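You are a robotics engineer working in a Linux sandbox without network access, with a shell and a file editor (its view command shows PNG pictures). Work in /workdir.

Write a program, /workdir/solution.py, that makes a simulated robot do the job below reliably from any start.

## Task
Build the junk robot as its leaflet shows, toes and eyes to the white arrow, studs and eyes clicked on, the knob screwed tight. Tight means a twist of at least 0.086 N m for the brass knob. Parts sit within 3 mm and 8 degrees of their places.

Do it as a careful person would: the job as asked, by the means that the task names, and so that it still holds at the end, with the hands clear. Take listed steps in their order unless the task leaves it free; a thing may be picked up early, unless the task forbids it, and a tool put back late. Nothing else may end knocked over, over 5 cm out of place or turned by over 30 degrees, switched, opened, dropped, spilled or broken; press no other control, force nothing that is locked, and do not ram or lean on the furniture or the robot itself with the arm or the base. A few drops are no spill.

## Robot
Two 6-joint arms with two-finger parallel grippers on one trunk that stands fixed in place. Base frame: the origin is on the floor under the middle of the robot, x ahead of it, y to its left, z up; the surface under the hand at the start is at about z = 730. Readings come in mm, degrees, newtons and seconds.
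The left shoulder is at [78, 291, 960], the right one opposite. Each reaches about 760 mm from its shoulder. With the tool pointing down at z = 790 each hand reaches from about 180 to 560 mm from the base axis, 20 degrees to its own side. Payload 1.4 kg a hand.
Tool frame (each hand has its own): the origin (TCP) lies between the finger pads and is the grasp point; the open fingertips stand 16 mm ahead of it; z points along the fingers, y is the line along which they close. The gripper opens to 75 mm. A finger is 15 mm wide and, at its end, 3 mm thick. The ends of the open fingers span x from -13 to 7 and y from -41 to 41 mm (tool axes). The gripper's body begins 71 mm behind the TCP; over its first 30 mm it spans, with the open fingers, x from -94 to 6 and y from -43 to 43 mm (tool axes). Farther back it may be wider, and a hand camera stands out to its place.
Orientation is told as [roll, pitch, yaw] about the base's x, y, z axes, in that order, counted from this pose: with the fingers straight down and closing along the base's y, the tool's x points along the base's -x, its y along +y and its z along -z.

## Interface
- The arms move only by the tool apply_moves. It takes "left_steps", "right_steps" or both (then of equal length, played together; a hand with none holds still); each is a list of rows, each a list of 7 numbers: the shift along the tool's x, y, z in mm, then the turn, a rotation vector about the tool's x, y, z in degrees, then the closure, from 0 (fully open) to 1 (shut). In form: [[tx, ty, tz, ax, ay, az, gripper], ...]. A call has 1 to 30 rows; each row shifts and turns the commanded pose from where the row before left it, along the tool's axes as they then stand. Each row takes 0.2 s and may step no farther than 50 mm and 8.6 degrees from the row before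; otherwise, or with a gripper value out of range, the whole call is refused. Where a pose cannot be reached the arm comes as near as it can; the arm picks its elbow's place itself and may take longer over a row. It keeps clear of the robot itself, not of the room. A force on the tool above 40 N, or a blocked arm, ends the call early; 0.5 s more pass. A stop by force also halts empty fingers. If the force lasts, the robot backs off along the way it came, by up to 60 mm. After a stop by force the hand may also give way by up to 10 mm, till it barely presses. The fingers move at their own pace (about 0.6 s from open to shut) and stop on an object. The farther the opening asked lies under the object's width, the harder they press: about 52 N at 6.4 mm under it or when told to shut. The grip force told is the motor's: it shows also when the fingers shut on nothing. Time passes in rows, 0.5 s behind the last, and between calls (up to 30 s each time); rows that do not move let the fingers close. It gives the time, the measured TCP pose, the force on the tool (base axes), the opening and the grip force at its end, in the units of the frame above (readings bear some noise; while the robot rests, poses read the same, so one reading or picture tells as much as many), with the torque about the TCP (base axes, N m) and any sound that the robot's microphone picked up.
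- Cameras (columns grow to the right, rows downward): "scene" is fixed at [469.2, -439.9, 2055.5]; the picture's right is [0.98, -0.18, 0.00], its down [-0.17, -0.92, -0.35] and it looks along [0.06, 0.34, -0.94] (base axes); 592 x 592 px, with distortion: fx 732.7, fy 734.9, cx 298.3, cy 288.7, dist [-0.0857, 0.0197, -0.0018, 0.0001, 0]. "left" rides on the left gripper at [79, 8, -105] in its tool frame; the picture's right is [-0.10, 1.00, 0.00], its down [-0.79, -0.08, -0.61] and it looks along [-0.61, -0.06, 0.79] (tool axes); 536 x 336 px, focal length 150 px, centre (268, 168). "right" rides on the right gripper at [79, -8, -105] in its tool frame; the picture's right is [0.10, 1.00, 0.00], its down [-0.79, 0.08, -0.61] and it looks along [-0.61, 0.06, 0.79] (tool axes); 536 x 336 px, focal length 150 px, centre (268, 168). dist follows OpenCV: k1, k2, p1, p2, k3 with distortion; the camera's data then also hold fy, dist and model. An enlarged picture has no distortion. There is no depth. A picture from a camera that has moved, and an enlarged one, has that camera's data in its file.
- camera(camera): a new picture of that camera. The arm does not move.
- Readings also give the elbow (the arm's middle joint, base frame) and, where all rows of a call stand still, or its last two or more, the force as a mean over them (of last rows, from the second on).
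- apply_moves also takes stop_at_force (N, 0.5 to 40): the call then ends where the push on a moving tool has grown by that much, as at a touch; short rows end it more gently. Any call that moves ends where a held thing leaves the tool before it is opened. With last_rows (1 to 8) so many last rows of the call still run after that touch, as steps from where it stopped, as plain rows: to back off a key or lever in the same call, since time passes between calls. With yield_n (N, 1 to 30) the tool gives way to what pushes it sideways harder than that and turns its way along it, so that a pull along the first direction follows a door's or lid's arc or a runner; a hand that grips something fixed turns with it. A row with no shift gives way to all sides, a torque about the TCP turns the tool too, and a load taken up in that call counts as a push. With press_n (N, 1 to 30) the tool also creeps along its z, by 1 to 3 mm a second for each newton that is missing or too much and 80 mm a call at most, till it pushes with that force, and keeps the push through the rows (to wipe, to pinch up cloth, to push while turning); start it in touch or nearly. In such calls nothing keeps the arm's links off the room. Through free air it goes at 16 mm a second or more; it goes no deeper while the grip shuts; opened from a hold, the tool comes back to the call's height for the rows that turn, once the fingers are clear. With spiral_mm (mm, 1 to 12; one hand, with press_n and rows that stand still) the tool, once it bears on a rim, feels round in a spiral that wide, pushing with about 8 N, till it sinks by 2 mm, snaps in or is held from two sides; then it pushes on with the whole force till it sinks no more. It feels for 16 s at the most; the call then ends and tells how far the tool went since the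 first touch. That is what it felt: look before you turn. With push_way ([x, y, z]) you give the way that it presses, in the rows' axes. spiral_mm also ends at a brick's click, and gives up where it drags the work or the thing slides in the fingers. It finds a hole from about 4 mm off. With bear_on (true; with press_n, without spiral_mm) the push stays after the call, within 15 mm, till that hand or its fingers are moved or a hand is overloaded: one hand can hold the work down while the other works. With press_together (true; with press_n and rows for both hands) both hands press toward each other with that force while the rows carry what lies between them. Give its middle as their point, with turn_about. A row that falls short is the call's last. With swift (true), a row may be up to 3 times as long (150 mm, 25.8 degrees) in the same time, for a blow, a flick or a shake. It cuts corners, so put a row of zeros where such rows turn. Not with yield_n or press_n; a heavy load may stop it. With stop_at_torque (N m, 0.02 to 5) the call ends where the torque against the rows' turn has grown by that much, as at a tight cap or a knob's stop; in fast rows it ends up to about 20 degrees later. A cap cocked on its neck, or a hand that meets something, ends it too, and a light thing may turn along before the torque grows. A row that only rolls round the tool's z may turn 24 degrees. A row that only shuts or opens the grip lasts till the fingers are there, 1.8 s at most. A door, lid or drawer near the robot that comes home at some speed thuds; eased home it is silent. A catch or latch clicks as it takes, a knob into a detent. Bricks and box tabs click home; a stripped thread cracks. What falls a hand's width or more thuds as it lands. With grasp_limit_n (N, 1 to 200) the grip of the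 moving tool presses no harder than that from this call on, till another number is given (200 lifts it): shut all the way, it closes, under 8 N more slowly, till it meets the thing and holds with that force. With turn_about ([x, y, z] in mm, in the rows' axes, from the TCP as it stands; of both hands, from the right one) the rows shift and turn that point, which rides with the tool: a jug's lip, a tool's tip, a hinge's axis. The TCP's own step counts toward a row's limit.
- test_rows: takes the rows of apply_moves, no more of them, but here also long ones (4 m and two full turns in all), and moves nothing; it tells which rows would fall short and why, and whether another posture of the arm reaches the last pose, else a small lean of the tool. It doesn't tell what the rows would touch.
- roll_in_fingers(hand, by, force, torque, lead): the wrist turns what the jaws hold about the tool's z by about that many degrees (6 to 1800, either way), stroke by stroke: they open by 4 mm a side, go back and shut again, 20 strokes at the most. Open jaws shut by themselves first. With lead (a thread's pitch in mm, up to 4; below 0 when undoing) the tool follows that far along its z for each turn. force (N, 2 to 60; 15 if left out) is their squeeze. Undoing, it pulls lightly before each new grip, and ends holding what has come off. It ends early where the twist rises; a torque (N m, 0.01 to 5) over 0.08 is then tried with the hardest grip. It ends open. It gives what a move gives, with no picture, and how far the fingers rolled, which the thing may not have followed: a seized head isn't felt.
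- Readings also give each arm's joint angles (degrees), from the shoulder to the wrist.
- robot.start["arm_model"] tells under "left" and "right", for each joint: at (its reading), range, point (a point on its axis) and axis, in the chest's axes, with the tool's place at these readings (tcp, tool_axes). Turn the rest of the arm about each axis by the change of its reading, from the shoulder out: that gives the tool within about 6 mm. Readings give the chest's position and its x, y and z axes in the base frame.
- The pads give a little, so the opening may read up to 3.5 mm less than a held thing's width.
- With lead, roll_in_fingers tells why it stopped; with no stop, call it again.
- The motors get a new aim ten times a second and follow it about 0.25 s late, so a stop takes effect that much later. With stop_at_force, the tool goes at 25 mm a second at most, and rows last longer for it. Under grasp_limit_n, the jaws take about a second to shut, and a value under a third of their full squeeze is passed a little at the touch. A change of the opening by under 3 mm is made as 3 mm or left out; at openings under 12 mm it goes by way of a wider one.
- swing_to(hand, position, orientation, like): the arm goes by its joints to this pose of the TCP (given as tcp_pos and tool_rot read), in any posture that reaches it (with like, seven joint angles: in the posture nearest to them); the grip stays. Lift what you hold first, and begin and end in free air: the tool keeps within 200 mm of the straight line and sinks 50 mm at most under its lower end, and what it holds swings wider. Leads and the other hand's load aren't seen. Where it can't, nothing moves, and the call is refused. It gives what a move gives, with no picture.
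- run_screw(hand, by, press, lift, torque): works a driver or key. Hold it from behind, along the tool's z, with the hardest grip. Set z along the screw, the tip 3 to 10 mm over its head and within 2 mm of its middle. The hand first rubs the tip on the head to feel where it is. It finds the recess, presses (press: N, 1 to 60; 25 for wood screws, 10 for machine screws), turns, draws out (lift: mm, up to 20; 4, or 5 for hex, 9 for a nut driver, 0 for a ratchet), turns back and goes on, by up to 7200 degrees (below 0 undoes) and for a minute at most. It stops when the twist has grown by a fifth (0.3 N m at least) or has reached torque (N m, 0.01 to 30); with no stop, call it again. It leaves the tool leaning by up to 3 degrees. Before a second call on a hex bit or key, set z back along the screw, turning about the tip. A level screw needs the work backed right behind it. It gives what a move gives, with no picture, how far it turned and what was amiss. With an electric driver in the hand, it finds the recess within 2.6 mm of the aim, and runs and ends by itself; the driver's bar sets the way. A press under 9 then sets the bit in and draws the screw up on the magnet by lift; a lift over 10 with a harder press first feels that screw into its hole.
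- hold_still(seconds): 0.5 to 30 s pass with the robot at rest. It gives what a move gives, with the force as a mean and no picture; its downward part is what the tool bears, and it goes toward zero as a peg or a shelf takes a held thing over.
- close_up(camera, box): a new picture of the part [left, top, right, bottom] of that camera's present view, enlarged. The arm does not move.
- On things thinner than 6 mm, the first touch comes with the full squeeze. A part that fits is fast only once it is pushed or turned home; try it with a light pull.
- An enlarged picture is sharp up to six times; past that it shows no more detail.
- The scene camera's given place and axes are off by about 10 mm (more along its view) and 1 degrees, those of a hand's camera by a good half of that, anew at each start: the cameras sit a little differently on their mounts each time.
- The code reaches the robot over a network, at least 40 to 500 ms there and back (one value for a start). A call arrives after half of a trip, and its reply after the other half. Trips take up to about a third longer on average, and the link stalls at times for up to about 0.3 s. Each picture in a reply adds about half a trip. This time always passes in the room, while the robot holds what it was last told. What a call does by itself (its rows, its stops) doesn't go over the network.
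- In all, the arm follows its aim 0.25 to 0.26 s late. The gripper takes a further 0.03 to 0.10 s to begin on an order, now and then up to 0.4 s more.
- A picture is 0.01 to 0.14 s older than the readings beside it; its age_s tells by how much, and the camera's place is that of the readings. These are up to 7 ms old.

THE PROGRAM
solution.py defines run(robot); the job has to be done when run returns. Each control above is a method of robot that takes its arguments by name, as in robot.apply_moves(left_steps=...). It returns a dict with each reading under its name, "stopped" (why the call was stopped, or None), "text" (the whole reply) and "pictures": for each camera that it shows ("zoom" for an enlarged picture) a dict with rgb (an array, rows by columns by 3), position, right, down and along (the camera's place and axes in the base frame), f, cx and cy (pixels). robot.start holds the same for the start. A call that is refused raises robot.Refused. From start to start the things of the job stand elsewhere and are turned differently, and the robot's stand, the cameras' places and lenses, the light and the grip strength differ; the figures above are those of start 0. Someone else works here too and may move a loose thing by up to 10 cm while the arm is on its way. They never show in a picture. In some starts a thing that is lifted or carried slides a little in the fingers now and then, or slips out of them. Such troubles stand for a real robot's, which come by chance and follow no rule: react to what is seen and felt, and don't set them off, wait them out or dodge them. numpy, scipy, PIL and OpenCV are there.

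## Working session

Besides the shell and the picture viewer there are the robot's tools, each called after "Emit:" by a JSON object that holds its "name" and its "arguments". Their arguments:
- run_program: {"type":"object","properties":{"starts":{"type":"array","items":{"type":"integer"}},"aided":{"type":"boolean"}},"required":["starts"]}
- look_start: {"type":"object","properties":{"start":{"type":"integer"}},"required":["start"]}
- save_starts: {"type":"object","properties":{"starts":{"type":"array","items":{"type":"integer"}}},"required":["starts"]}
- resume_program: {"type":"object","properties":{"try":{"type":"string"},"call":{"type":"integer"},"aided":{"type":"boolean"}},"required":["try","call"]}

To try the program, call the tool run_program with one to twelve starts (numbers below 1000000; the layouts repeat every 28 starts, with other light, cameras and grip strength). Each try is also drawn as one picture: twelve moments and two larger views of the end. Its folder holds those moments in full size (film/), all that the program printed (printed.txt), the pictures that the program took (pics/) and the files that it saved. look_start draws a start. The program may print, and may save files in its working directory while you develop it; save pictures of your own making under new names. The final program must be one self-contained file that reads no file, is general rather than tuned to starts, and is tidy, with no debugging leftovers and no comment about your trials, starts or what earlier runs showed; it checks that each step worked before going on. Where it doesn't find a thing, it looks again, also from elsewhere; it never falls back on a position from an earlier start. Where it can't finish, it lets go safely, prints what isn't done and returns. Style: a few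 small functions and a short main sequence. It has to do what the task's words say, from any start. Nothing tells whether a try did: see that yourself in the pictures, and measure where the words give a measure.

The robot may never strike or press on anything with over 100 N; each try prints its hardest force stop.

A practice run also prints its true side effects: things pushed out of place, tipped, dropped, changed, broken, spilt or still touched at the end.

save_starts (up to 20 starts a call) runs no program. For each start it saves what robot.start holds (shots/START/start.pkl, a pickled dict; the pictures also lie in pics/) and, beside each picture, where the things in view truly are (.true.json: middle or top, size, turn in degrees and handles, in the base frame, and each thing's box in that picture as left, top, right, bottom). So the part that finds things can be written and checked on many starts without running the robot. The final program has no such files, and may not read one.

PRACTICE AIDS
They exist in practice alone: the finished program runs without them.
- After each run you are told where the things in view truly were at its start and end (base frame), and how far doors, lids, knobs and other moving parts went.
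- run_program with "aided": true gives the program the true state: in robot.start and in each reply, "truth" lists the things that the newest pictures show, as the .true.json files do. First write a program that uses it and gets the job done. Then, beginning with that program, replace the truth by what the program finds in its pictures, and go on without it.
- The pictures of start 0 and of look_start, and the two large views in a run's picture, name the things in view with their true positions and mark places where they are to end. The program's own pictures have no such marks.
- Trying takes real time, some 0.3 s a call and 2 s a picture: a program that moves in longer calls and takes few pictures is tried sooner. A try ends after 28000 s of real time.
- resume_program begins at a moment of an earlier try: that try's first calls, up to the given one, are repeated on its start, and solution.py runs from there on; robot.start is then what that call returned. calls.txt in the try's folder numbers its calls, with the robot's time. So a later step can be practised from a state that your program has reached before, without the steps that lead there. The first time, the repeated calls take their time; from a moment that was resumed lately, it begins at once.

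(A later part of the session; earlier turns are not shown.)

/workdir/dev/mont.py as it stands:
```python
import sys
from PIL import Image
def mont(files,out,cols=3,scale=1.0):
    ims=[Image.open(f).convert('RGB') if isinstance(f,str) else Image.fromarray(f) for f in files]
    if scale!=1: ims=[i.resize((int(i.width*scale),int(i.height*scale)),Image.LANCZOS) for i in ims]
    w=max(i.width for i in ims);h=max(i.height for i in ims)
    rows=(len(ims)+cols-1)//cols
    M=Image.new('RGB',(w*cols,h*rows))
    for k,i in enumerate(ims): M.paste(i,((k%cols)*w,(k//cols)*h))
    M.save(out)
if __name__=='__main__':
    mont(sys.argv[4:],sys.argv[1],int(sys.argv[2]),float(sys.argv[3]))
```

View /workdir/tmp/a.png

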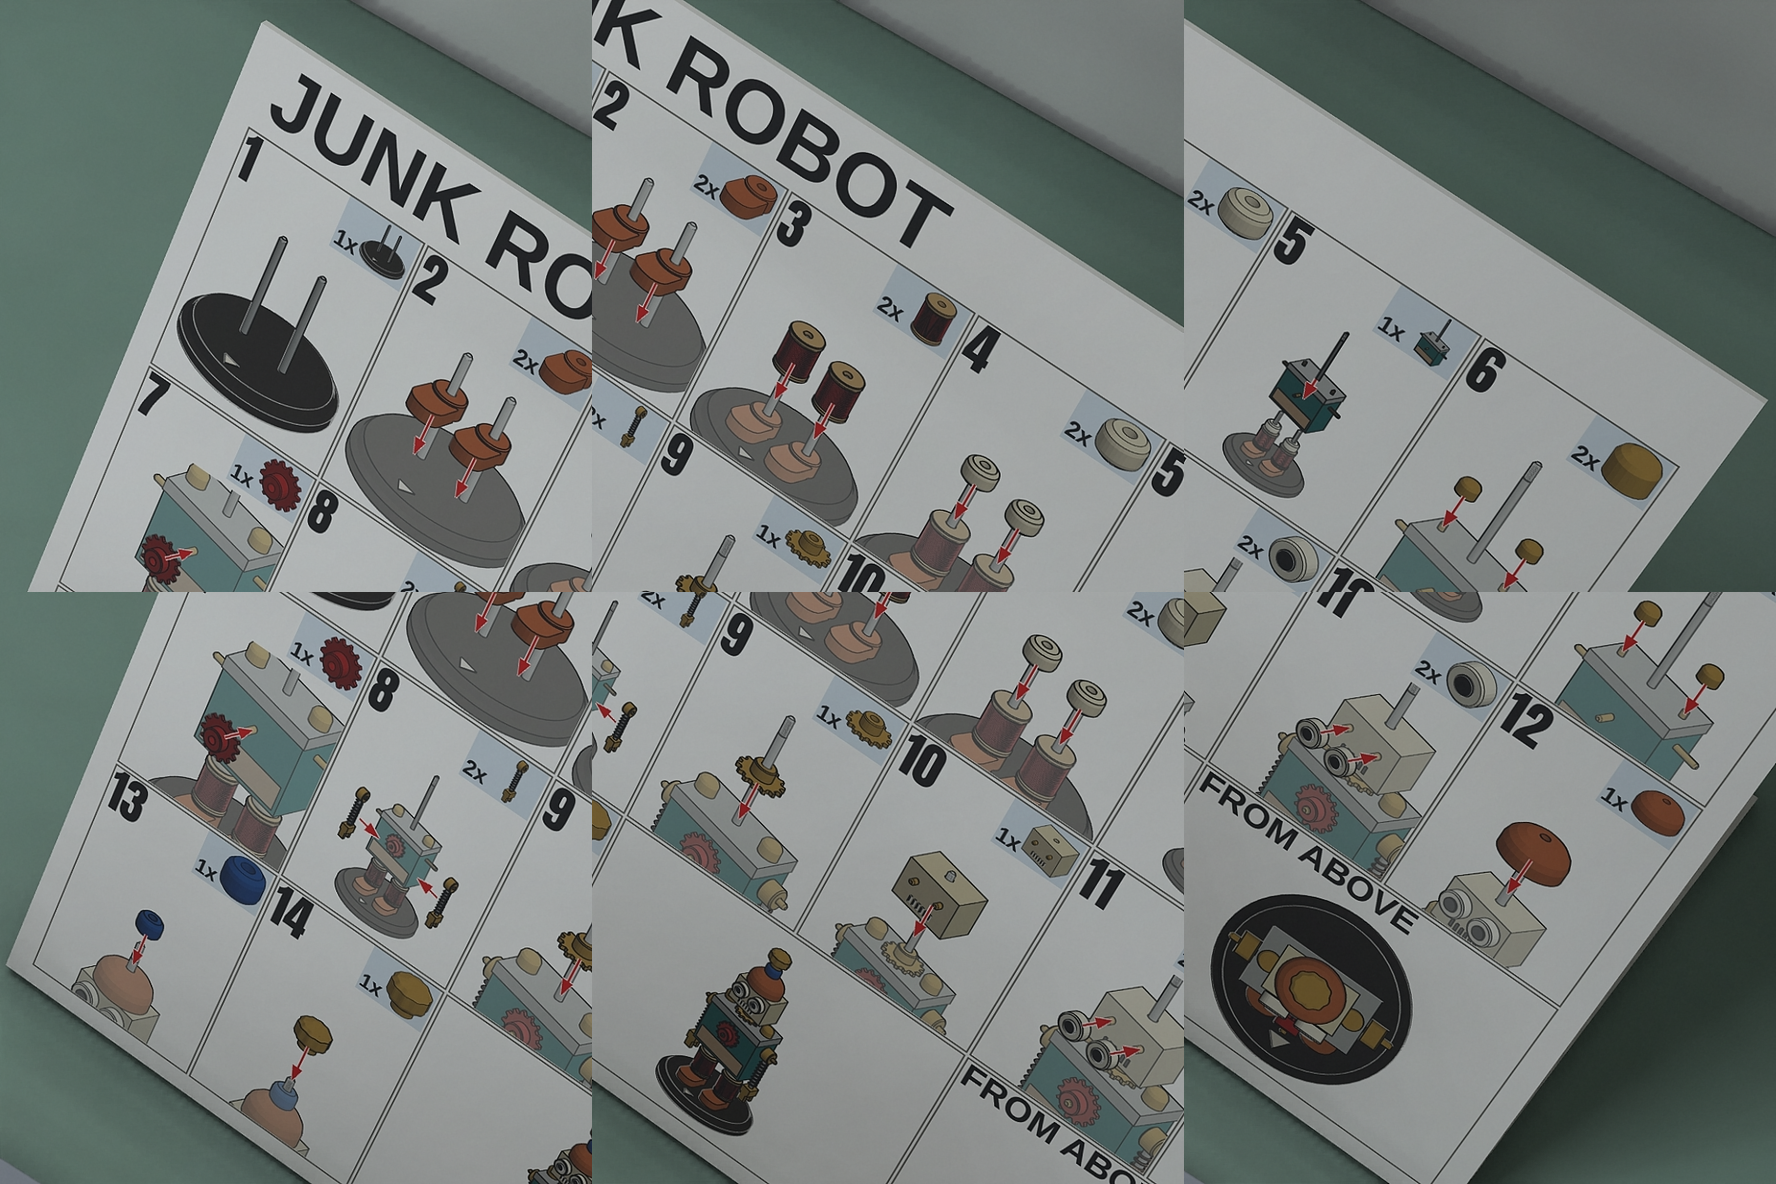

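View /workdir/tmp/b.png

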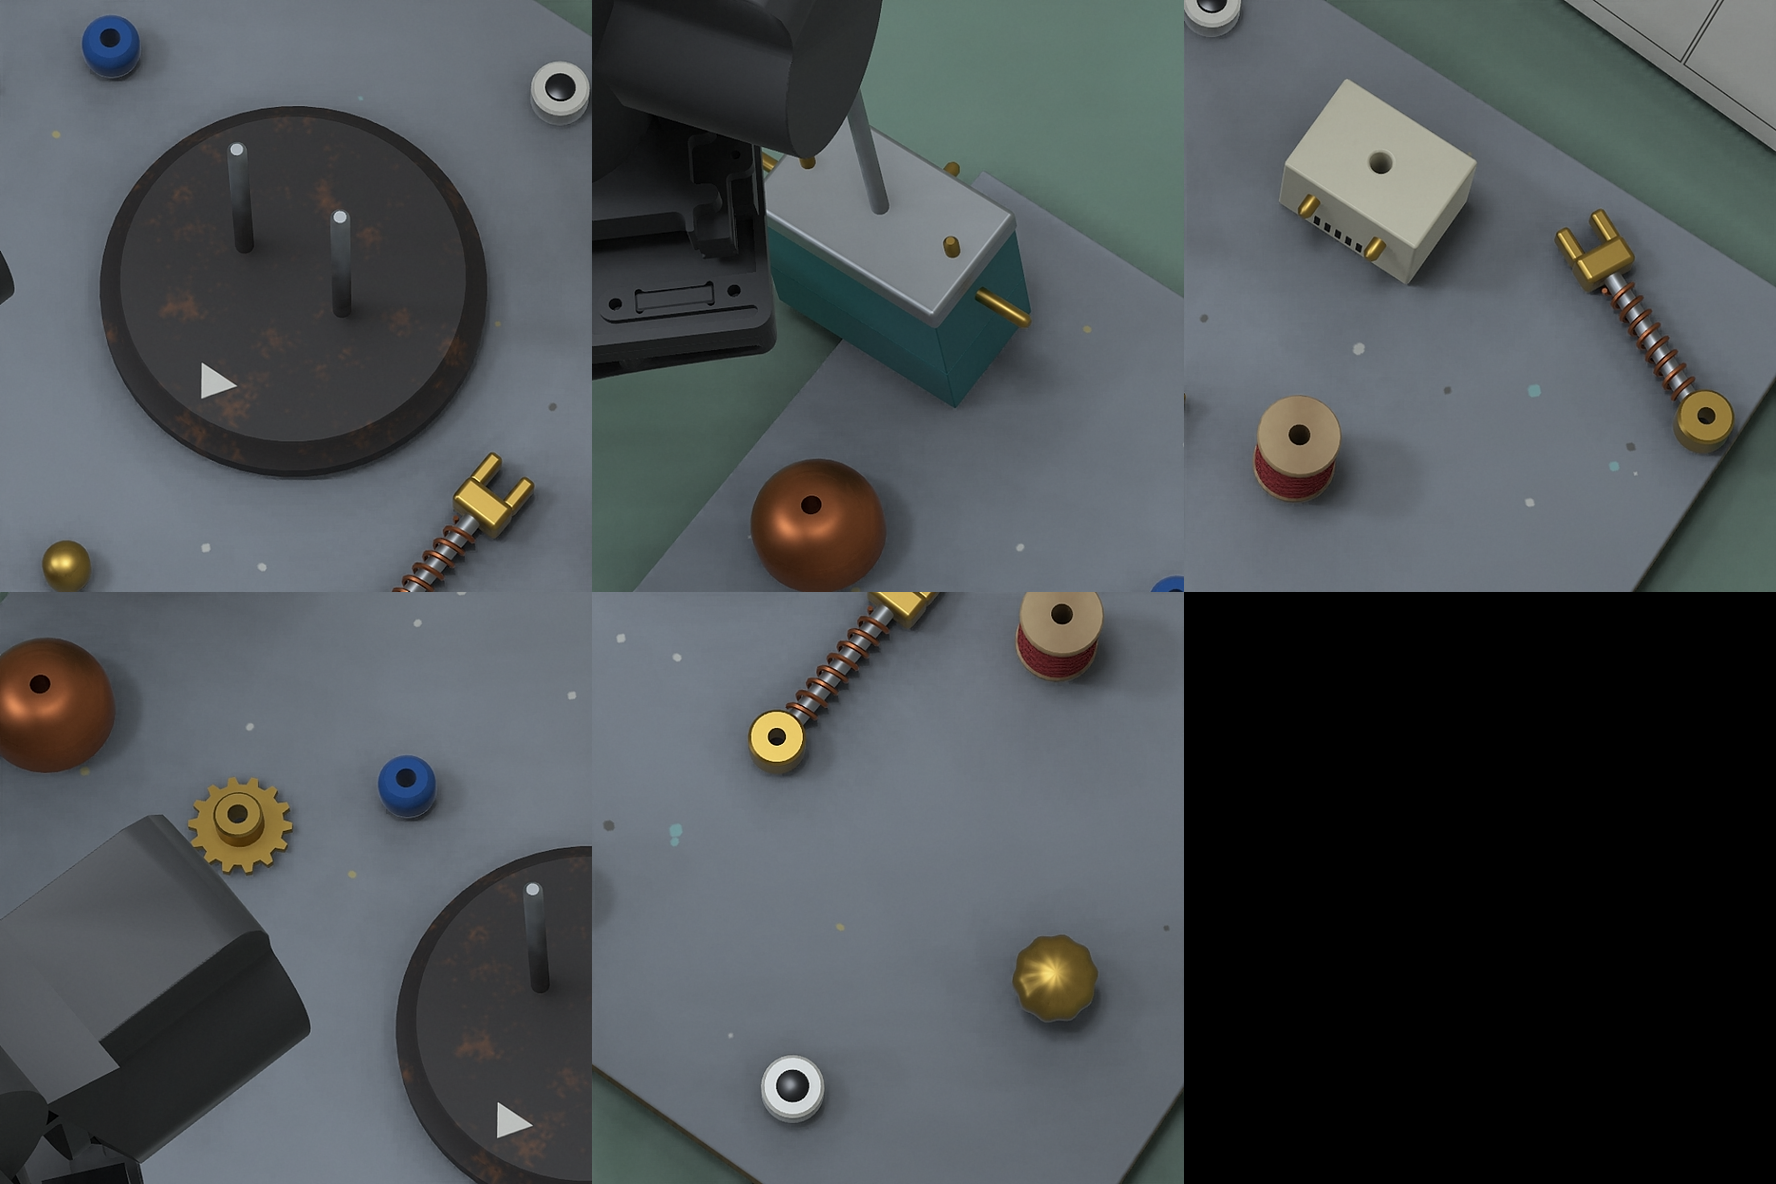

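```bash
cd /workdir && python3 dev/mont.py tmp/a.png 4 0.8 shots/{1,2,3,4,5,6,7,8,9,10,11,12}/pics/000_scene.png; cat shots/1/pics/000_scene.true.json | head -c 1500; python3 - <<'EOF'
import json,pickle
for s in range(14):
    d={}
    for c in ('scene','left','right'):
        j=json.load(open(f'/workdir/shots/{s}/pics/000_{c}.true.json'))
        L=j if isinstance(j,list) else j.get('things',j)
        for t in L:
            d[(t['name'],tuple(t.get('centre',t.get('top'))))]=t
    st=pickle.load(open(f'/workdir/shots/{s}/start.pkl','rb'))
    print('\nstart',s,len(d), st['pictures']['scene']['position'],st['pictures']['scene']['along'],st['pictures']['scene']['f'],st['chest position'])
    print('; '.join(f"{k[0]} {[int(x) for x in k[1]]} y{t['yaw']:.0f} t{t['tilt']}" for k,t in sorted(d.items())))
EOF
```

```text
{"time_s": 0.0, "things": [{"name": "iron stand", "centre": [456.0, 103.0, 791.0], "size": [124.0, 124.0, 98.0], "yaw": -45.0, "tilt": 0, "foot_top_z": [742.0, 840.0], "box": [276, 252, 365, 339]}, {"name": "copper shoe", "centre": [550.0, 166.0, 748.0], "size": [25.0, 46.0, 12.0], "yaw": 138.0, "tilt": 0, "foot_top_z": [742.0, 754.0], "box": [309, 202, 331, 235]}, {"name": "red cotton reel", "centre": [238.0, 90.0, 758.0], "size": [26.0, 26.0, 32.0], "yaw": 51.0, "tilt": 0, "foot_top_z": [742.0, 774.0], "box": [225, 419, 246, 440]}, {"name": "china bead", "centre": [478.0, -51.0, 749.0], "size": [22.0, 22.0, 14.0], "yaw": 33.0, "tilt": 0, "foot_top_z": [742.0, 756.0]}, {"name": "copper shoe", "centre": [327.0, -57.0, 747.0], "size": [25.0, 46.0, 12.0], "yaw": 157.0, "tilt": 31, "foot_top_z": [728.0, 765.0], "box": [349, 426, 377, 453]}, {"name": "red cotton reel", "centre": [495.0, 208.0, 758.0], "size": [26.0, 26.0, 32.0], "yaw": -95.0, "tilt": 0, "foot_top_z":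 [742.0, 774.0], "box": [266, 218, 284, 242]}, {"name": "china bead", "centre": [342.0, 83.0, 749.0], "size": [22.0, 22.0, 14.0], "yaw": 34.0, "tilt": 0, "foot_top_z": [742.0, 756.0], "box": [277, 361, 293, 379]}, {"name": "tea tin", "centre": [357.0, 313.0, 824.0], "size": [114.0, 60.0, 164.0], "yaw": 129.0, "tilt": 0, "foot_top_z": [742.0, 906.0], "box": [110, 246, 185, 290]}, {"name": "spring arm", "centre": [633.0, 27.0, 748.0], "size": [18.0, 85.0, 12.0], "yaw": -45.0, "tilt": 0, "foot_top_z": [742.0, 754.0], "bo
start 0 16 [ 469.2 -439.9 2055.5] [ 0.0622  0.3412 -0.9379] 732.7 [-0.1, -0.1, 960.2]
bell dome [370, 175, 753] y-45 t0; blue bead [482, 124, 749] y-31 t0; china bead [343, -118, 737] y-143 t180; china bead [450, -124, 749] y-87 t0; collar cog [426, 122, 748] y-45 t0; copper shoe [319, -8, 748] y-26 t0; copper shoe [354, 74, 748] y114 t0; iron stand [527, 32, 791] y-45 t0; red cog [395, 45, 748] y138 t0; red cotton reel [400, -66, 758] y38 t0; red cotton reel [620, -73, 758] y-46 t0; shoulder stud [269, 78, 748] y-45 t0; spice tin [660, 7, 760] y-45 t90; spring arm [553, -69, 748] y131 t0; spring arm [739, -52, 748] y-161 t0; tea tin [414, 258, 824] y136 t0

start 1 16 [ 252.5   -3.4 1752.1] [ 0.194   0.1321 -0.9721] 732.7 [0.1, -0.0, 959.8]
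bell dome [299, 245, 753] y-45 t0; blue bead [255, 7, 740] y158 t35; china bead [342, 83, 749] y34 t0; china bead [478, -51, 749] y33 t0; collar cog [411, 209, 748] y57 t0; copper shoe [327, -57, 747] y157 t31; copper shoe [550, 166, 748] y138 t0; iron stand [456, 103, 791] y-45 t0; red cog [262, 189, 748] y113 t0; red cotton reel [238, 90, 758] y51 t0; red cotton reel [495, 208, 758] y-95 t0; shoulder stud [384, 32, 748] y15 t0; spice tin [589, 77, 760] y-45 t90; spring arm [633, 27, 748] y-45 t0; spring arm [668, -8, 748] y-45 t0; tea tin [357, 313, 824] y129 t0

start 2 16 [ 494.7 -183.6 1718.3] [-0.0992  0.2248 -0.9693] 523.9 [-0.1, 0.2, 959.9]
bell dome [285, 260, 753] y-46 t0; blue bead [259, 15, 749] y68 t0; china bead [353, -54, 749] y-89 t0; china bead [354, 35, 749] y-70 t0; collar cog [452, -8, 748] y58 t0; copper shoe [311, -20, 748] y-83 t0; copper shoe [432, -111, 748] y57 t0; iron stand [440, 114, 791] y-46 t0; red cog [326, 72, 748] y-139 t0; red cotton reel [327, 185, 758] y108 t0; red cotton reel [462, -166, 758] y57 t0; shoulder stud [236, 175, 748] y104 t0; spice tin [572, 87, 760] y-46 t90; spring arm [607, 14, 748] y-45 t0; spring arm [629, -60, 743] y-8 t12; tea tin [369, 293, 824] y-46 t0

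start 3 16 [ 541.8 -256.6 1679.5] [-0.0158  0.3484 -0.9372] 622.5 [-0.0, 0.2, 960.0]
bell dome [334, 281, 753] y-45 t0; blue bead [515, 269, 749] y-37 t0; china bead [401, 241, 749] y151 t0; china bead [634, -1, 749] y-121 t0; collar cog [586, 202, 748] y95 t0; copper shoe [361, 72, 748] y-30 t0; copper shoe [484, -109, 748] y-10 t0; iron stand [491, 138, 791] y-45 t0; red cog [284, 197, 748] y137 t0; red cotton reel [290, 65, 758] y-160 t0; red cotton reel [542, 37, 758] y165 t0; shoulder stud [233, 184, 748] y-45 t0; spice tin [625, 113, 760] y-45 t90; spring arm [596, -68, 748] y-12 t0; spring arm [737, 19, 744] y-98 t11; tea tin [417, 315, 824] y-45 t0

start 4 16 [ 401.6 -210.1 1679.1] [ 0.0819  0.3027 -0.9496] 587.7 [0.1, -0.0, 960.1]
bell dome [299, 316, 753] y-45 t0; blue bead [268, 243, 749] y-134 t0; china bead [355, 119, 749] y2 t0; china bead [578, 39, 749] y-60 t0; collar cog [356, 264, 748] y-45 t0; copper shoe [416, -75, 747] y129 t30; copper shoe [437, -5, 748] y80 t0; iron stand [437, 185, 791] y-132 t0; red cog [459, 66, 748] y-134 t0; red cotton reel [262, 177, 758] y-144 t0; red cotton reel [294, 75, 758] y-126 t0; shoulder stud [198, 219, 748] y-45 t0; spice tin [589, 148, 760] y-45 t90; spring arm [525, 94, 748] y-130 t0; spring arm [649, 3, 744] y-82 t11; tea tin [382, 351, 824] y-45 t0

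start 5 16 [ 454.1 -240.7 1687.3] [-0.0106  0.2556 -0.9667] 523.2 [0.1, 0.1, 960.0]
bell dome [299, 245, 753] y-45 t0; blue bead [474, -29, 749] y151 t0; china bead [324, -68, 741] y-45 t90; china bead [593, -78, 749] y72 t0; collar cog [567, -17, 748] y41 t0; copper shoe [312, 159, 748] y-158 t0; copper shoe [368, -9, 748] y136 t0; iron stand [436, 101, 791] y-5 t0; red cog [242, 47, 748] y126 t0; red cotton reel [342, 194, 758] y137 t0; red cotton reel [409, -40, 758] y-137 t0; shoulder stud [247, 115, 748] y-70 t0; spice tin [589, 77, 760] y-45 t90; spring arm [544, -158, 747] y81 t61; spring arm [660, 35, 748] y145 t0; tea tin [382, 280, 824] y-45 t0

start 6 16 [ 190.5 -163.  2057.3] [ 0.2174  0.1948 -0.9564] 732.7 [0.0, 0.0, 960.1]
bell dome [370, 316, 753] y-45 t0; blue bead [339, 270, 749] y-151 t0; china bead [433, -15, 749] y163 t0; china bead [450, 37, 749] y55 t0; collar cog [359, 221, 748] y-97 t0; copper shoe [397, 58, 748] y-166 t0; copper shoe [510, -66, 748] y90 t0; iron stand [530, 196, 791] y-151 t0; red cog [424, 105, 748] y-44 t0; red cotton reel [320, 112, 758] y98 t0; red cotton reel [681, 16, 758] y174 t0; shoulder stud [383, 175, 748] y148 t0; spice tin [660, 148, 760] y-45 t90; spring arm [703, 98, 748] y-45 t0; spring arm [739, 29, 745] y-129 t12; tea tin [453, 351, 824] y-45 t0

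start 7 16 [  24.3   17.3 1474.9] [ 0.4664  0.1151 -0.877 ] 341.2 [0.0, 0.0, 960.1]
bell dome [281, 259, 753] y-45 t0; blue bead [339, 151, 749] y-114 t0; china bead [304, 25, 749] y-3 t0; china bead [366, 181, 749] y-134 t0; collar cog [335, 64, 748] y15 t0; copper shoe [313, -51, 744] y-100 t30; copper shoe [508, 204, 748] y138 t0; iron stand [439, 117, 791] y-45 t0; red cog [300, 179, 748] y-48 t0; red cotton reel [302, 105, 758] y166 t0; red cotton reel [515, -55, 758] y93 t0; shoulder stud [462, 242, 748] y126 t0; spice tin [572, 93, 760] y-45 t90; spring arm [521, 24, 748] y140 t0; spring arm [617, -65, 743] y-28 t12; tea tin [364, 294, 824] y-45 t0

start 8 16 [ 325.1 -291.8 1698.8] [ 0.1367  0.2573 -0.9566] 525.7 [0.0, 0.2, 960.0]
bell dome [299, 245, 753] y-45 t0; blue bead [491, 199, 749] y-60 t0; china bead [233, 29, 741] y-29 t49; china bead [512, -54, 749] y154 t0; collar cog [352, 212, 748] y-76 t0; copper shoe [488, -184, 748] y78 t0; copper shoe [596, -12, 748] y-66 t0; iron stand [456, 103, 791] y-45 t0; red cog [302, 80, 748] y153 t0; red cotton reel [363, 138, 758] y-157 t0; red cotton reel [484, -17, 758] y-71 t0; shoulder stud [383, 22, 748] y57 t0; spice tin [589, 77, 760] y-45 t90; spring arm [591, -103, 748] y108 t0; spring arm [722, 8, 744] y-124 t11; tea tin [382, 280, 824] y-45 t0

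start 9 16 [ 401.1 -229.  1663.2] [ 0.04    0.2998 -0.9531] 530.5 [-0.1, -0.0, 959.9]
bell dome [284, 258, 753] y-44 t0; blue bead [273, 12, 749] y-75 t0; china bead [226, 135, 749] y162 t0; china bead [298, 143, 749] y-46 t0; collar cog [313, 207, 748] y-20 t0; copper shoe [233, 34, 745] y-37 t26; copper shoe [499, -132, 748] y91 t0; iron stand [444, 118, 791] y-44 t0; red cog [508, 21, 748] y-23 t0; red cotton reel [342, -115, 743] y136 t90; red cotton reel [392, 197, 758] y-131 t0; shoulder stud [264, 104, 748] y163 t0; spice tin [578, 95, 760] y-44 t90; spring arm [430, -45, 748] y-21 t0; spring arm [659, 23, 748] y143 t0; tea tin [366, 294, 824] y-44 t0

start 10 16 [ 350.9 -190.6 1763.7] [ 0.0176  0.2912 -0.9565] 586.3 [0.2, 0.0, 960.1]
bell dome [299, 245, 753] y-45 t0; blue bead [423, -52, 749] y-84 t0; china bead [527, 176, 749] y5 t0; china bead [591, -110, 749] y-29 t0; collar cog [474, 238, 748] y-48 t0; copper shoe [240, 23, 745] y125 t24; copper shoe [373, 44, 748] y22 t0; iron stand [456, 103, 791] y-45 t0; red cog [341, -58, 748] y152 t0; red cotton reel [309, 138, 758] y15 t0; red cotton reel [516, 33, 758] y-35 t0; shoulder stud [238, 86, 748] y-53 t0; spice tin [589, 77, 760] y-45 t90; spring arm [633, 27, 748] y-45 t0; spring arm [667, -45, 744] y22 t14; tea tin [382, 280, 824] y-45 t0

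start 11 16 [ 316.9  -47.9 1676.5] [ 0.1346  0.1583 -0.9782] 732.7 [0.1, 0.2, 959.8]
bell dome [263, 275, 753] y-44 t0; blue bead [206, 190, 749] y73 t0; china bead [315, -24, 749] y-62 t0; china bead [512, -129, 749] y15 t0; collar cog [508, 213, 748] y-155 t0; copper shoe [240, 19, 742] y43 t35; copper shoe [552, -73, 748] y147 t0; iron stand [423, 135, 791] y-44 t0; red cog [429, -4, 748] y-47 t0; red cotton reel [284, 95, 758] y-124 t0; red cotton reel [494, 9, 758] y-102 t0; shoulder stud [228, 92, 748] y-126 t0; spice tin [556, 112, 760] y-44 t90; spring arm [600, 62, 748] y-44 t0; spring arm [614, -18, 748] y-60 t0; tea tin [359, 290, 824] y131 t0

start 12 16 [ 355.4 -125.9 1762.2] [ 0.1064  0.1958 -0.9748] 662.2 [0.1, -0.1, 960.2]
bell dome [299, 245, 753] y-45 t0; blue bead [240, 43, 749] y-83 t0; china bead [366, 98, 749] y-169 t0; china bead [488, -91, 749] y148 t0; collar cog [280, 82, 748] y-72 t0; copper shoe [320, 15, 748] y-79 t0; copper shoe [352, -75, 748] y-143 t0; iron stand [473, 153, 791] y56 t0; red cog [549, 33, 748] y121 t0; red cotton reel [422, 49, 758] y-31 t0; red cotton reel [586, -6, 758] y39 t0; shoulder stud [252, 185, 748] y-145 t0; spice tin [589, 77, 760] y-45 t90; spring arm [645, -51, 746] y92 t5; spring arm [723, 7, 736] y142 t0; tea tin [350, 340, 824] y118 t0

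start 13 16 [ 449.3 -201.  1690.1] [-0.0872  0.362  -0.9281] 573.2 [0.1, 0.1, 960.1]
bell dome [289, 328, 753] y-46 t0; blue bead [220, 262, 749] y-177 t0; china bead [400, 58, 749] y-100 t0; china bead [509, -101, 749] y-106 t0; collar cog [548, 239, 748] y133 t0; copper shoe [334, 97, 748] y-171 t0; copper shoe [364, -32, 746] y155 t29; iron stand [443, 182, 791] y-46 t0; red cog [334, 280, 748] y-18 t0; red cotton reel [259, 95, 758] y63 t0; red cotton reel [320, 162, 758] y149 t0; shoulder stud [277, 230, 748] y20 t0; spice tin [576, 154, 760] y-46 t90; spring arm [623, 180, 748] y-131 t0; spring arm [634, 74, 748] y14 t0; tea tin [373, 361, 824] y-46 t0
```

View /workdir/tmp/a.png

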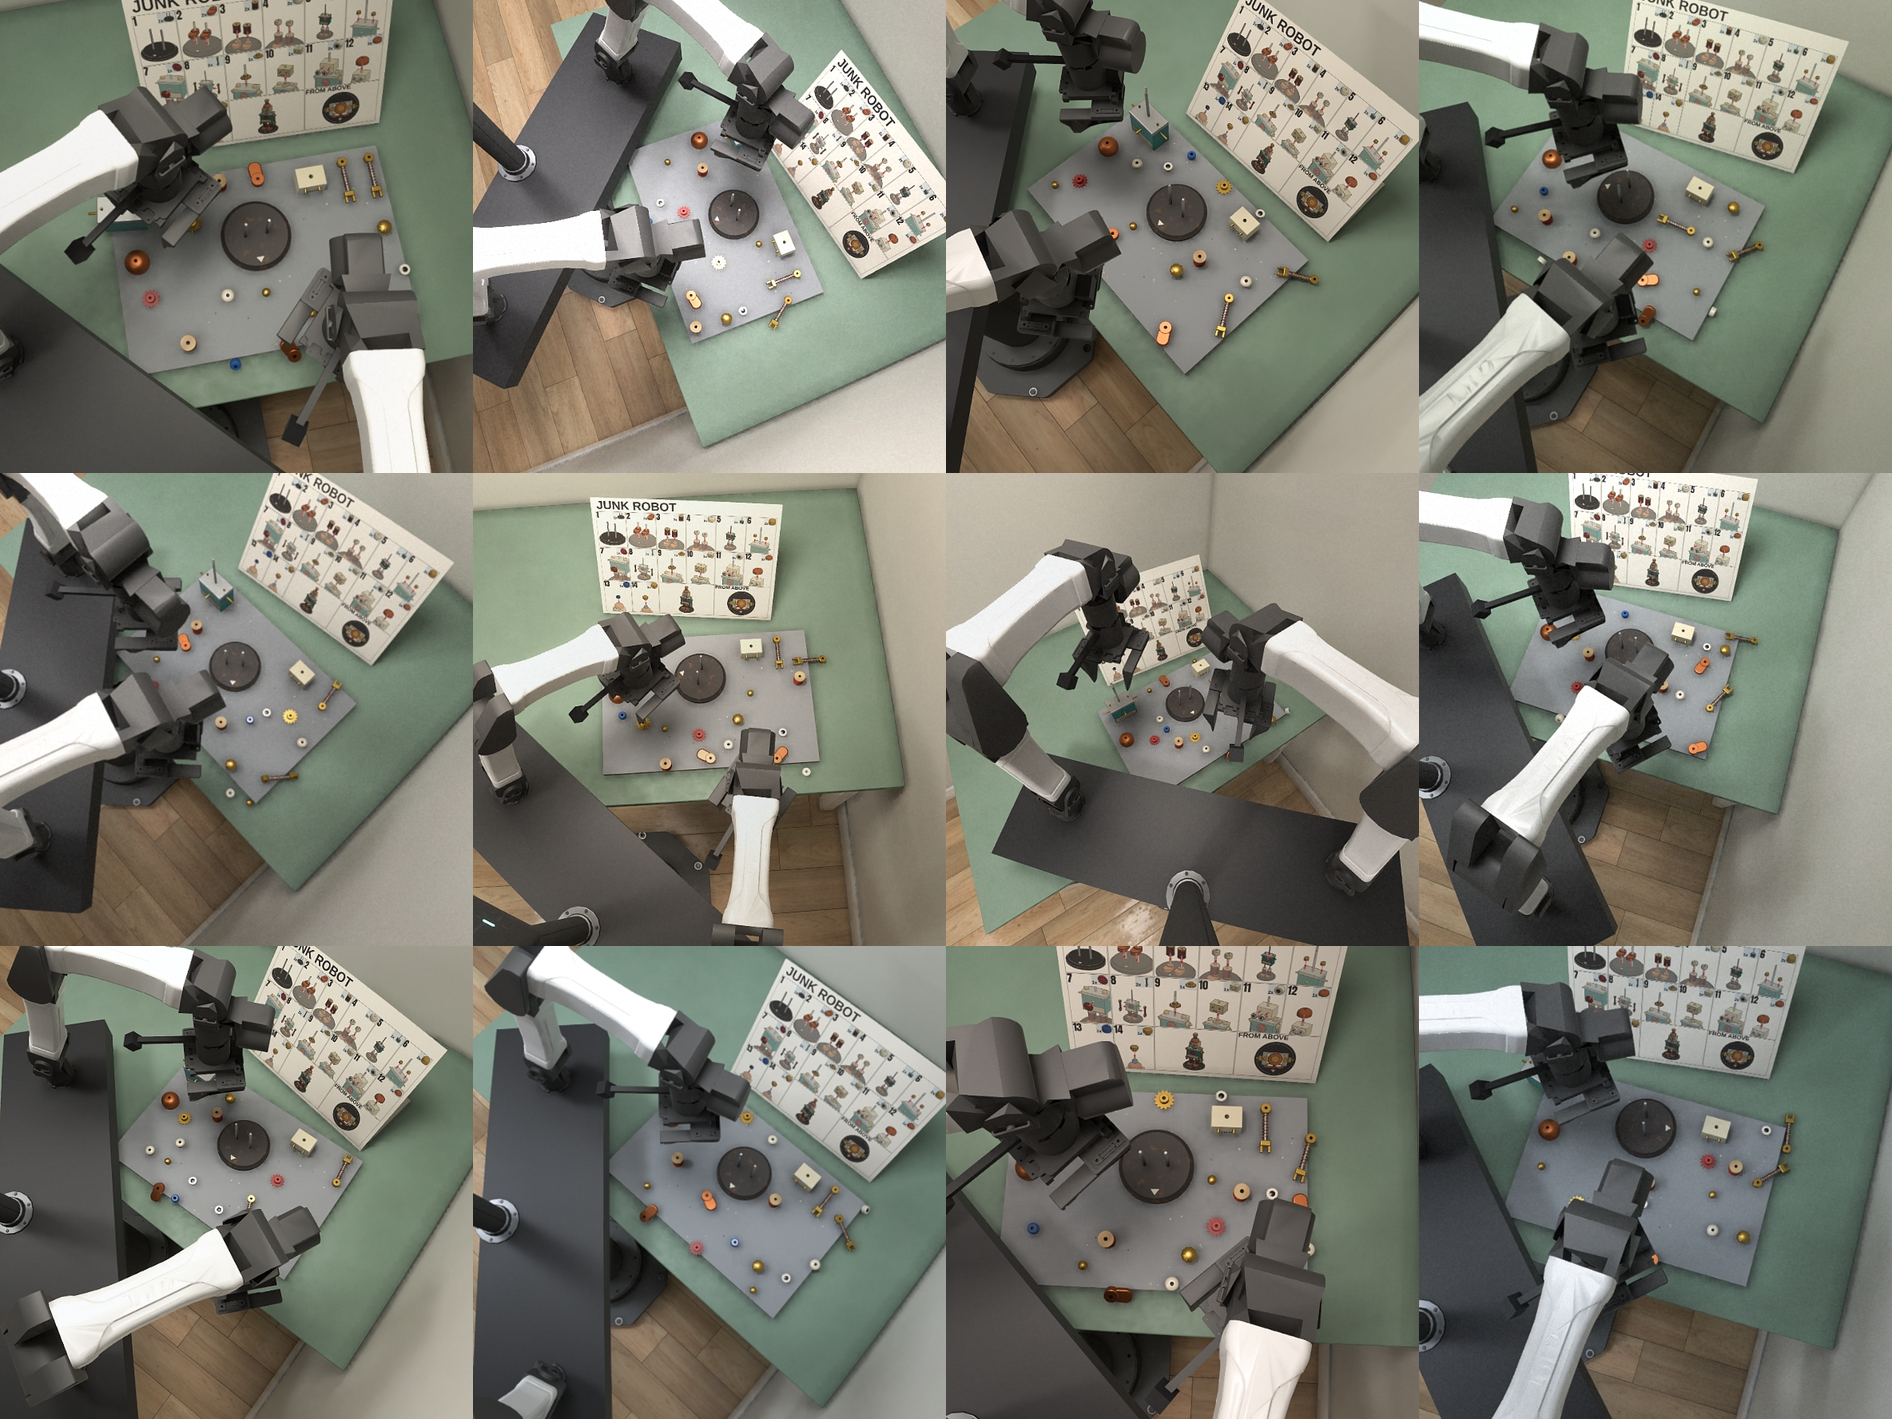

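```bash
cd /workdir && python3 -c "
import numpy,scipy,cv2,PIL;print(numpy.__version__,scipy.__version__,cv2.__version__,PIL.__version__)"; pip list 2>/dev/null | head -40; which gcc g++ cc
cat > solution.py <<'EOF'
import numpy as np, pickle, os, time, sys
def run(robot):
    print(os.getcwd(), os.cpu_count())
    t=time.time(); a=np.random.rand(600,600); 
    for i in range(10): a@a
    s=0
    for i in range(2000000): s+=i
    print('bench',time.time()-t)
    def show(tag,r,t0):
        print(tag,'%.2f'%(time.time()-t0),r['clock'],r['right_tcp_pos'],r['right_tool_rot'],r['right_contact_force'],r['right_finger_gap'],r['right_joint angles'],r['stopped'],list(r.get('pictures',{})))
    def mv(rows,**k):
        t=time.time(); r=robot.apply_moves(right_steps=rows,**k); show(str(rows[0])+'x%d'%len(rows),r,t); return r
    r=mv([[0,0,0,0,0,0,0]]); print(r['text']); print(list(r))
    r=mv([[0,0,20,0,0,0,0]]*6)
    for i in range(2): r=mv([[0,0,0,0,0,0,0]])
    for i in range(8): r=mv([[0,1,0,0,0,0,0]])
    for i in range(8): r=mv([[0,-1,0,0,0,0,0]])
    for i in range(8): r=mv([[0,0,-1,0,0,0,0]])
    for i in range(6): r=mv([[1,0,0,0,0,0,0]])
    for g in (0,.3,.6,.8,1):
        r=mv([[0,0,0,0,0,0,g]])
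        t=time.time(); r=robot.close_up(camera='right',box=[268-90,168-70,268+90,168+43]); print('zoom',time.time()-t,r['text'],list(r),r['pictures']['zoom']['rgb'].shape)
    t=time.time(); r=robot.close_up(camera='right',box=[268-40,168-50,268+40,168+30]); print('zoom',time.time()-t,r['text'],r['pictures']['zoom']['rgb'].shape)
    t=time.time(); r=robot.close_up(camera='right',box=[100,0,436,336]); print('zoom',time.time()-t,r['text'],r['pictures']['zoom']['rgb'].shape)
    t=time.time(); r=robot.camera(camera='right'); print('cam',time.time()-t,r['text'],list(r))
    t=time.time(); r=robot.test_rows(right_steps=[[0,0,0,0,80,0,0],[0,0,900,0,0,0,0]]); print('test',time.time()-t,r['text'],list(r))
    t=time.time(); r=robot.hold_still(seconds=0.5); show('hold',r,t)
    t=time.time(); r=robot.swing_to(hand='right',position=[250,-450,980],orientation=[0,0,-30]); show('swing',r,t); print(r['text'])
    t=time.time(); r=robot.swing_to(hand='left',position=[150,560,980],orientation=[0,0,60]); show('swing',r,t)
    r=robot.camera(camera='scene')
EOF
```

```text
2.3.5 1.16.1 4.12.0 12.3.0
which: no gcc in (/usr/local/sbin:/usr/local/bin:/usr/sbin:/usr/bin:/sbin:/bin)
which: no g++ in (/usr/local/sbin:/usr/local/bin:/usr/sbin:/usr/bin:/sbin:/bin)
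which: no cc in (/usr/local/sbin:/usr/local/bin:/usr/sbin:/usr/bin:/sbin:/bin)
```

Emit:
{"name": "run_program", "arguments": {"starts": [0], "aided": true}}

```text
start 0: the program ran to its end; ended at 41 s after 52 calls; force stops 0; side effects: none; picture: runs/003_start0/film.png
truly, at the start (base frame, mm): iron stand middle [527.0, 32.0, 791.0], turned -45.0 degrees; copper shoe middle [354.0, 74.0, 748.0], turned 114.0 degrees; red cotton reel middle [620.0, -73.0, 758.0], turned -46.0 degrees; china bead middle [343.0, -118.0, 737.0], turned -143.0 degrees; copper shoe middle [319.0, -8.0, 748.0], turned -26.0 degrees; red cotton reel middle [400.0, -66.0, 758.0], turned 38.0 degrees; china bead middle [450.0, -124.0, 749.0], turned -87.0 degrees; tea tin middle [414.0, 258.0, 824.0], turned 136.0 degrees; spring arm middle [553.0, -69.0, 748.0], turned 131.0 degrees; spring arm middle [739.0, -52.0, 748.0], turned -161.0 degrees; red cog middle [395.0, 45.0, 748.0], turned 138.0 degrees; collar cog middle [426.0, 122.0, 748.0], turned -45.0 degrees; spice tin middle [660.0, 7.0, 760.0], turned -45.0 degrees; bell dome middle [370.0, 175.0, 753.0], turned -45.0 degrees; blue bead middle [482.0, 124.0, 749.0], turned -31.0 degrees; shoulder stud middle [269.0, 78.0, 748.0], turned -45.0 degrees
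truly, at the end (base frame, mm): iron stand middle [527.0, 32.0, 791.0], turned -45.0 degrees; copper shoe middle [354.0, 74.0, 748.0], turned 114.0 degrees; red cotton reel middle [620.0, -73.0, 758.0], turned -46.0 degrees; china bead middle [343.0, -118.0, 737.0], turned -143.0 degrees; copper shoe middle [319.0, -8.0, 748.0], turned -26.0 degrees; red cotton reel middle [400.0, -66.0, 758.0], turned 38.0 degrees; china bead middle [450.0, -124.0, 749.0], turned -87.0 degrees; tea tin middle [414.0, 258.0, 824.0], turned 136.0 degrees; spring arm middle [553.0, -69.0, 748.0], turned 131.0 degrees; spring arm middle [739.0, -52.0, 748.0], turned -161.0 degrees; red cog middle [395.0, 45.0, 748.0], turned 138.0 degrees; collar cog middle [426.0, 122.0, 748.0], turned -45.0 degrees; spice tin middle [660.0, 7.0, 760.0], turned -45.0 degrees; bell dome middle [370.0, 175.0, 753.0], turned -45.0 degrees; blue bead middle [482.0, 124.0, 749.0], turned -31.0 degrees; shoulder stud middle [269.0, 78.0, 748.0], turned -45.0 degrees
] [0.4, 0.4, 1.2] [3.2, 1.9, -0.6] 30.0 [31.1, 17.4, 0.0, 105.5, 57.2, 89.5, 29.9] None []
zoom 0.7495772838592529 2.97 times; it has an f, cx and cy of its own ['stopped', 'text', '2.97 times; it has an f, cx and cy of its own', 'truth', 'pictures'] (336, 536, 3)
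[0, 0, 0, 0, 0, 0, 0.8]x1 0.70 34.3 [303.6, -125.7, 889.2] [0.4, 0.4, 1.2] [3.4, 1.1, 0.0] 15.0 [31.1, 17.4, 0.0, 105.5, 57.2, 89.5, 29.8] None []
zoom 0.6411080360412598 2.97 times; it has an f, cx and cy of its own ['stopped', 'text', '2.97 times; it has an f, cx and cy of its own', 'truth', 'pictures'] (336, 536, 3)
[0, 0, 0, 0, 0, 0, 1]x1 0.66 35.5 [303.5, -125.8, 889.2] [0.4, 0.4, 1.2] [3.5, 1.8, -0.1] 0.0 [31.1, 17.4, 0.0, 105.5, 57.2, 89.5, 29.9] None []
zoom 0.5819888114929199 2.97 times; it has an f, cx and cy of its own ['stopped', 'text', '2.97 times; it has an f, cx and cy of its own', 'truth', 'pictures'] (336, 536, 3)
zoom 0.4867558479309082 4.20 times; it has an f, cx and cy of its own (336, 536, 3)
zoom 0.6573145389556885 1.00 times; it has an f, cx and cy of its own (336, 536, 3)
cam 0.48769617080688477 taken ['stopped', 'text', 'taken', 'truth', 'pictures']
test 0.3138747215270996 right hand would fall short: row 1, 2 (row 1: joint 4 at its end (1 is at the shoulder); short by 1.0 mm and 48.0 degrees; no clear posture reaches the last pose from here) ['stopped', 'text', 'right hand would fall short', 'truth', 'pictures']
hold 0.63 37.6 [303.4, -125.9, 889.2] [0.4, 0.4, 1.2] [2.3, 2.0, 0.3] 0.0 [31.1, 17.4, 0.0, 105.5, 57.2, 89.5, 29.9] None []
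swing 0.98 39.2 [250.8, -449.1, 972.0] [-0.1, 1.0, -31.8] [-0.8, 0.2, -1.7] 0.0 [-36.9, 4.0, 0.0, 102.5, 74.5, 90.2, -5.1] None []
clock: 39.2
left_tcp_pos: [299.9, 144.5, 1008.8]
left_tool_rot: [-0.9, 0.2, -0.5]
left_contact_force: [0.2, 0.9, 0.3]
left_moment: [-0.04, 0.0, -0.01]
left_finger_gap: 75.0
left_grasp_force: 0.0
left_joint angles: [28.3, 11.5, 0.0, 85.4, 82.9, 89.1, 27.8]
left_elbow: [123.9, 266.0, 1219.0]
right_tcp_pos: [250.8, -449.1, 972.0]
right_tool_rot: [-0.1, 1.0, -31.8]
right_contact_force: [-0.8, 0.2, -1.7]
right_moment: [-0.04, -0.05, -0.04]
right_finger_gap: 0.0
right_grasp_force: 40.2
right_joint angles: [-36.9, 4.0, 0.0, 102.5, 74.5, 90.2, -5.1]
right_elbow: [91.1, -323.0, 1223.0]
chest position: [-0.1, -0.1, 960.2]
chest axes: [[1.0, -0.0001, 0.0], [0.0001, 1.0, 0.0], [0.0, 0.0, 1.0]]
swing 1.55 41.2 [248.9, -449.2, 972.4] [-0.1, 1.4, -30.8] [-0.4, 0.6, -1.4] 0.0 [-37.0, 4.0, 0.0, 102.5, 74.9, 90.2, -6.3] None []
```

```bash
cd /workdir; cat runs/002_start0/printed.txt | cut -c1-260; ls runs/002_start0/pics | wc -l;  ls runs/002_start0/pics | tail -30
```

```text
0cat: runs/002_start0/printed.txt: No such file or directory
ls: cannot access 'runs/002_start0/pics': No such file or directory
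ls: cannot access 'runs/002_start0/pics': No such file or directory
```

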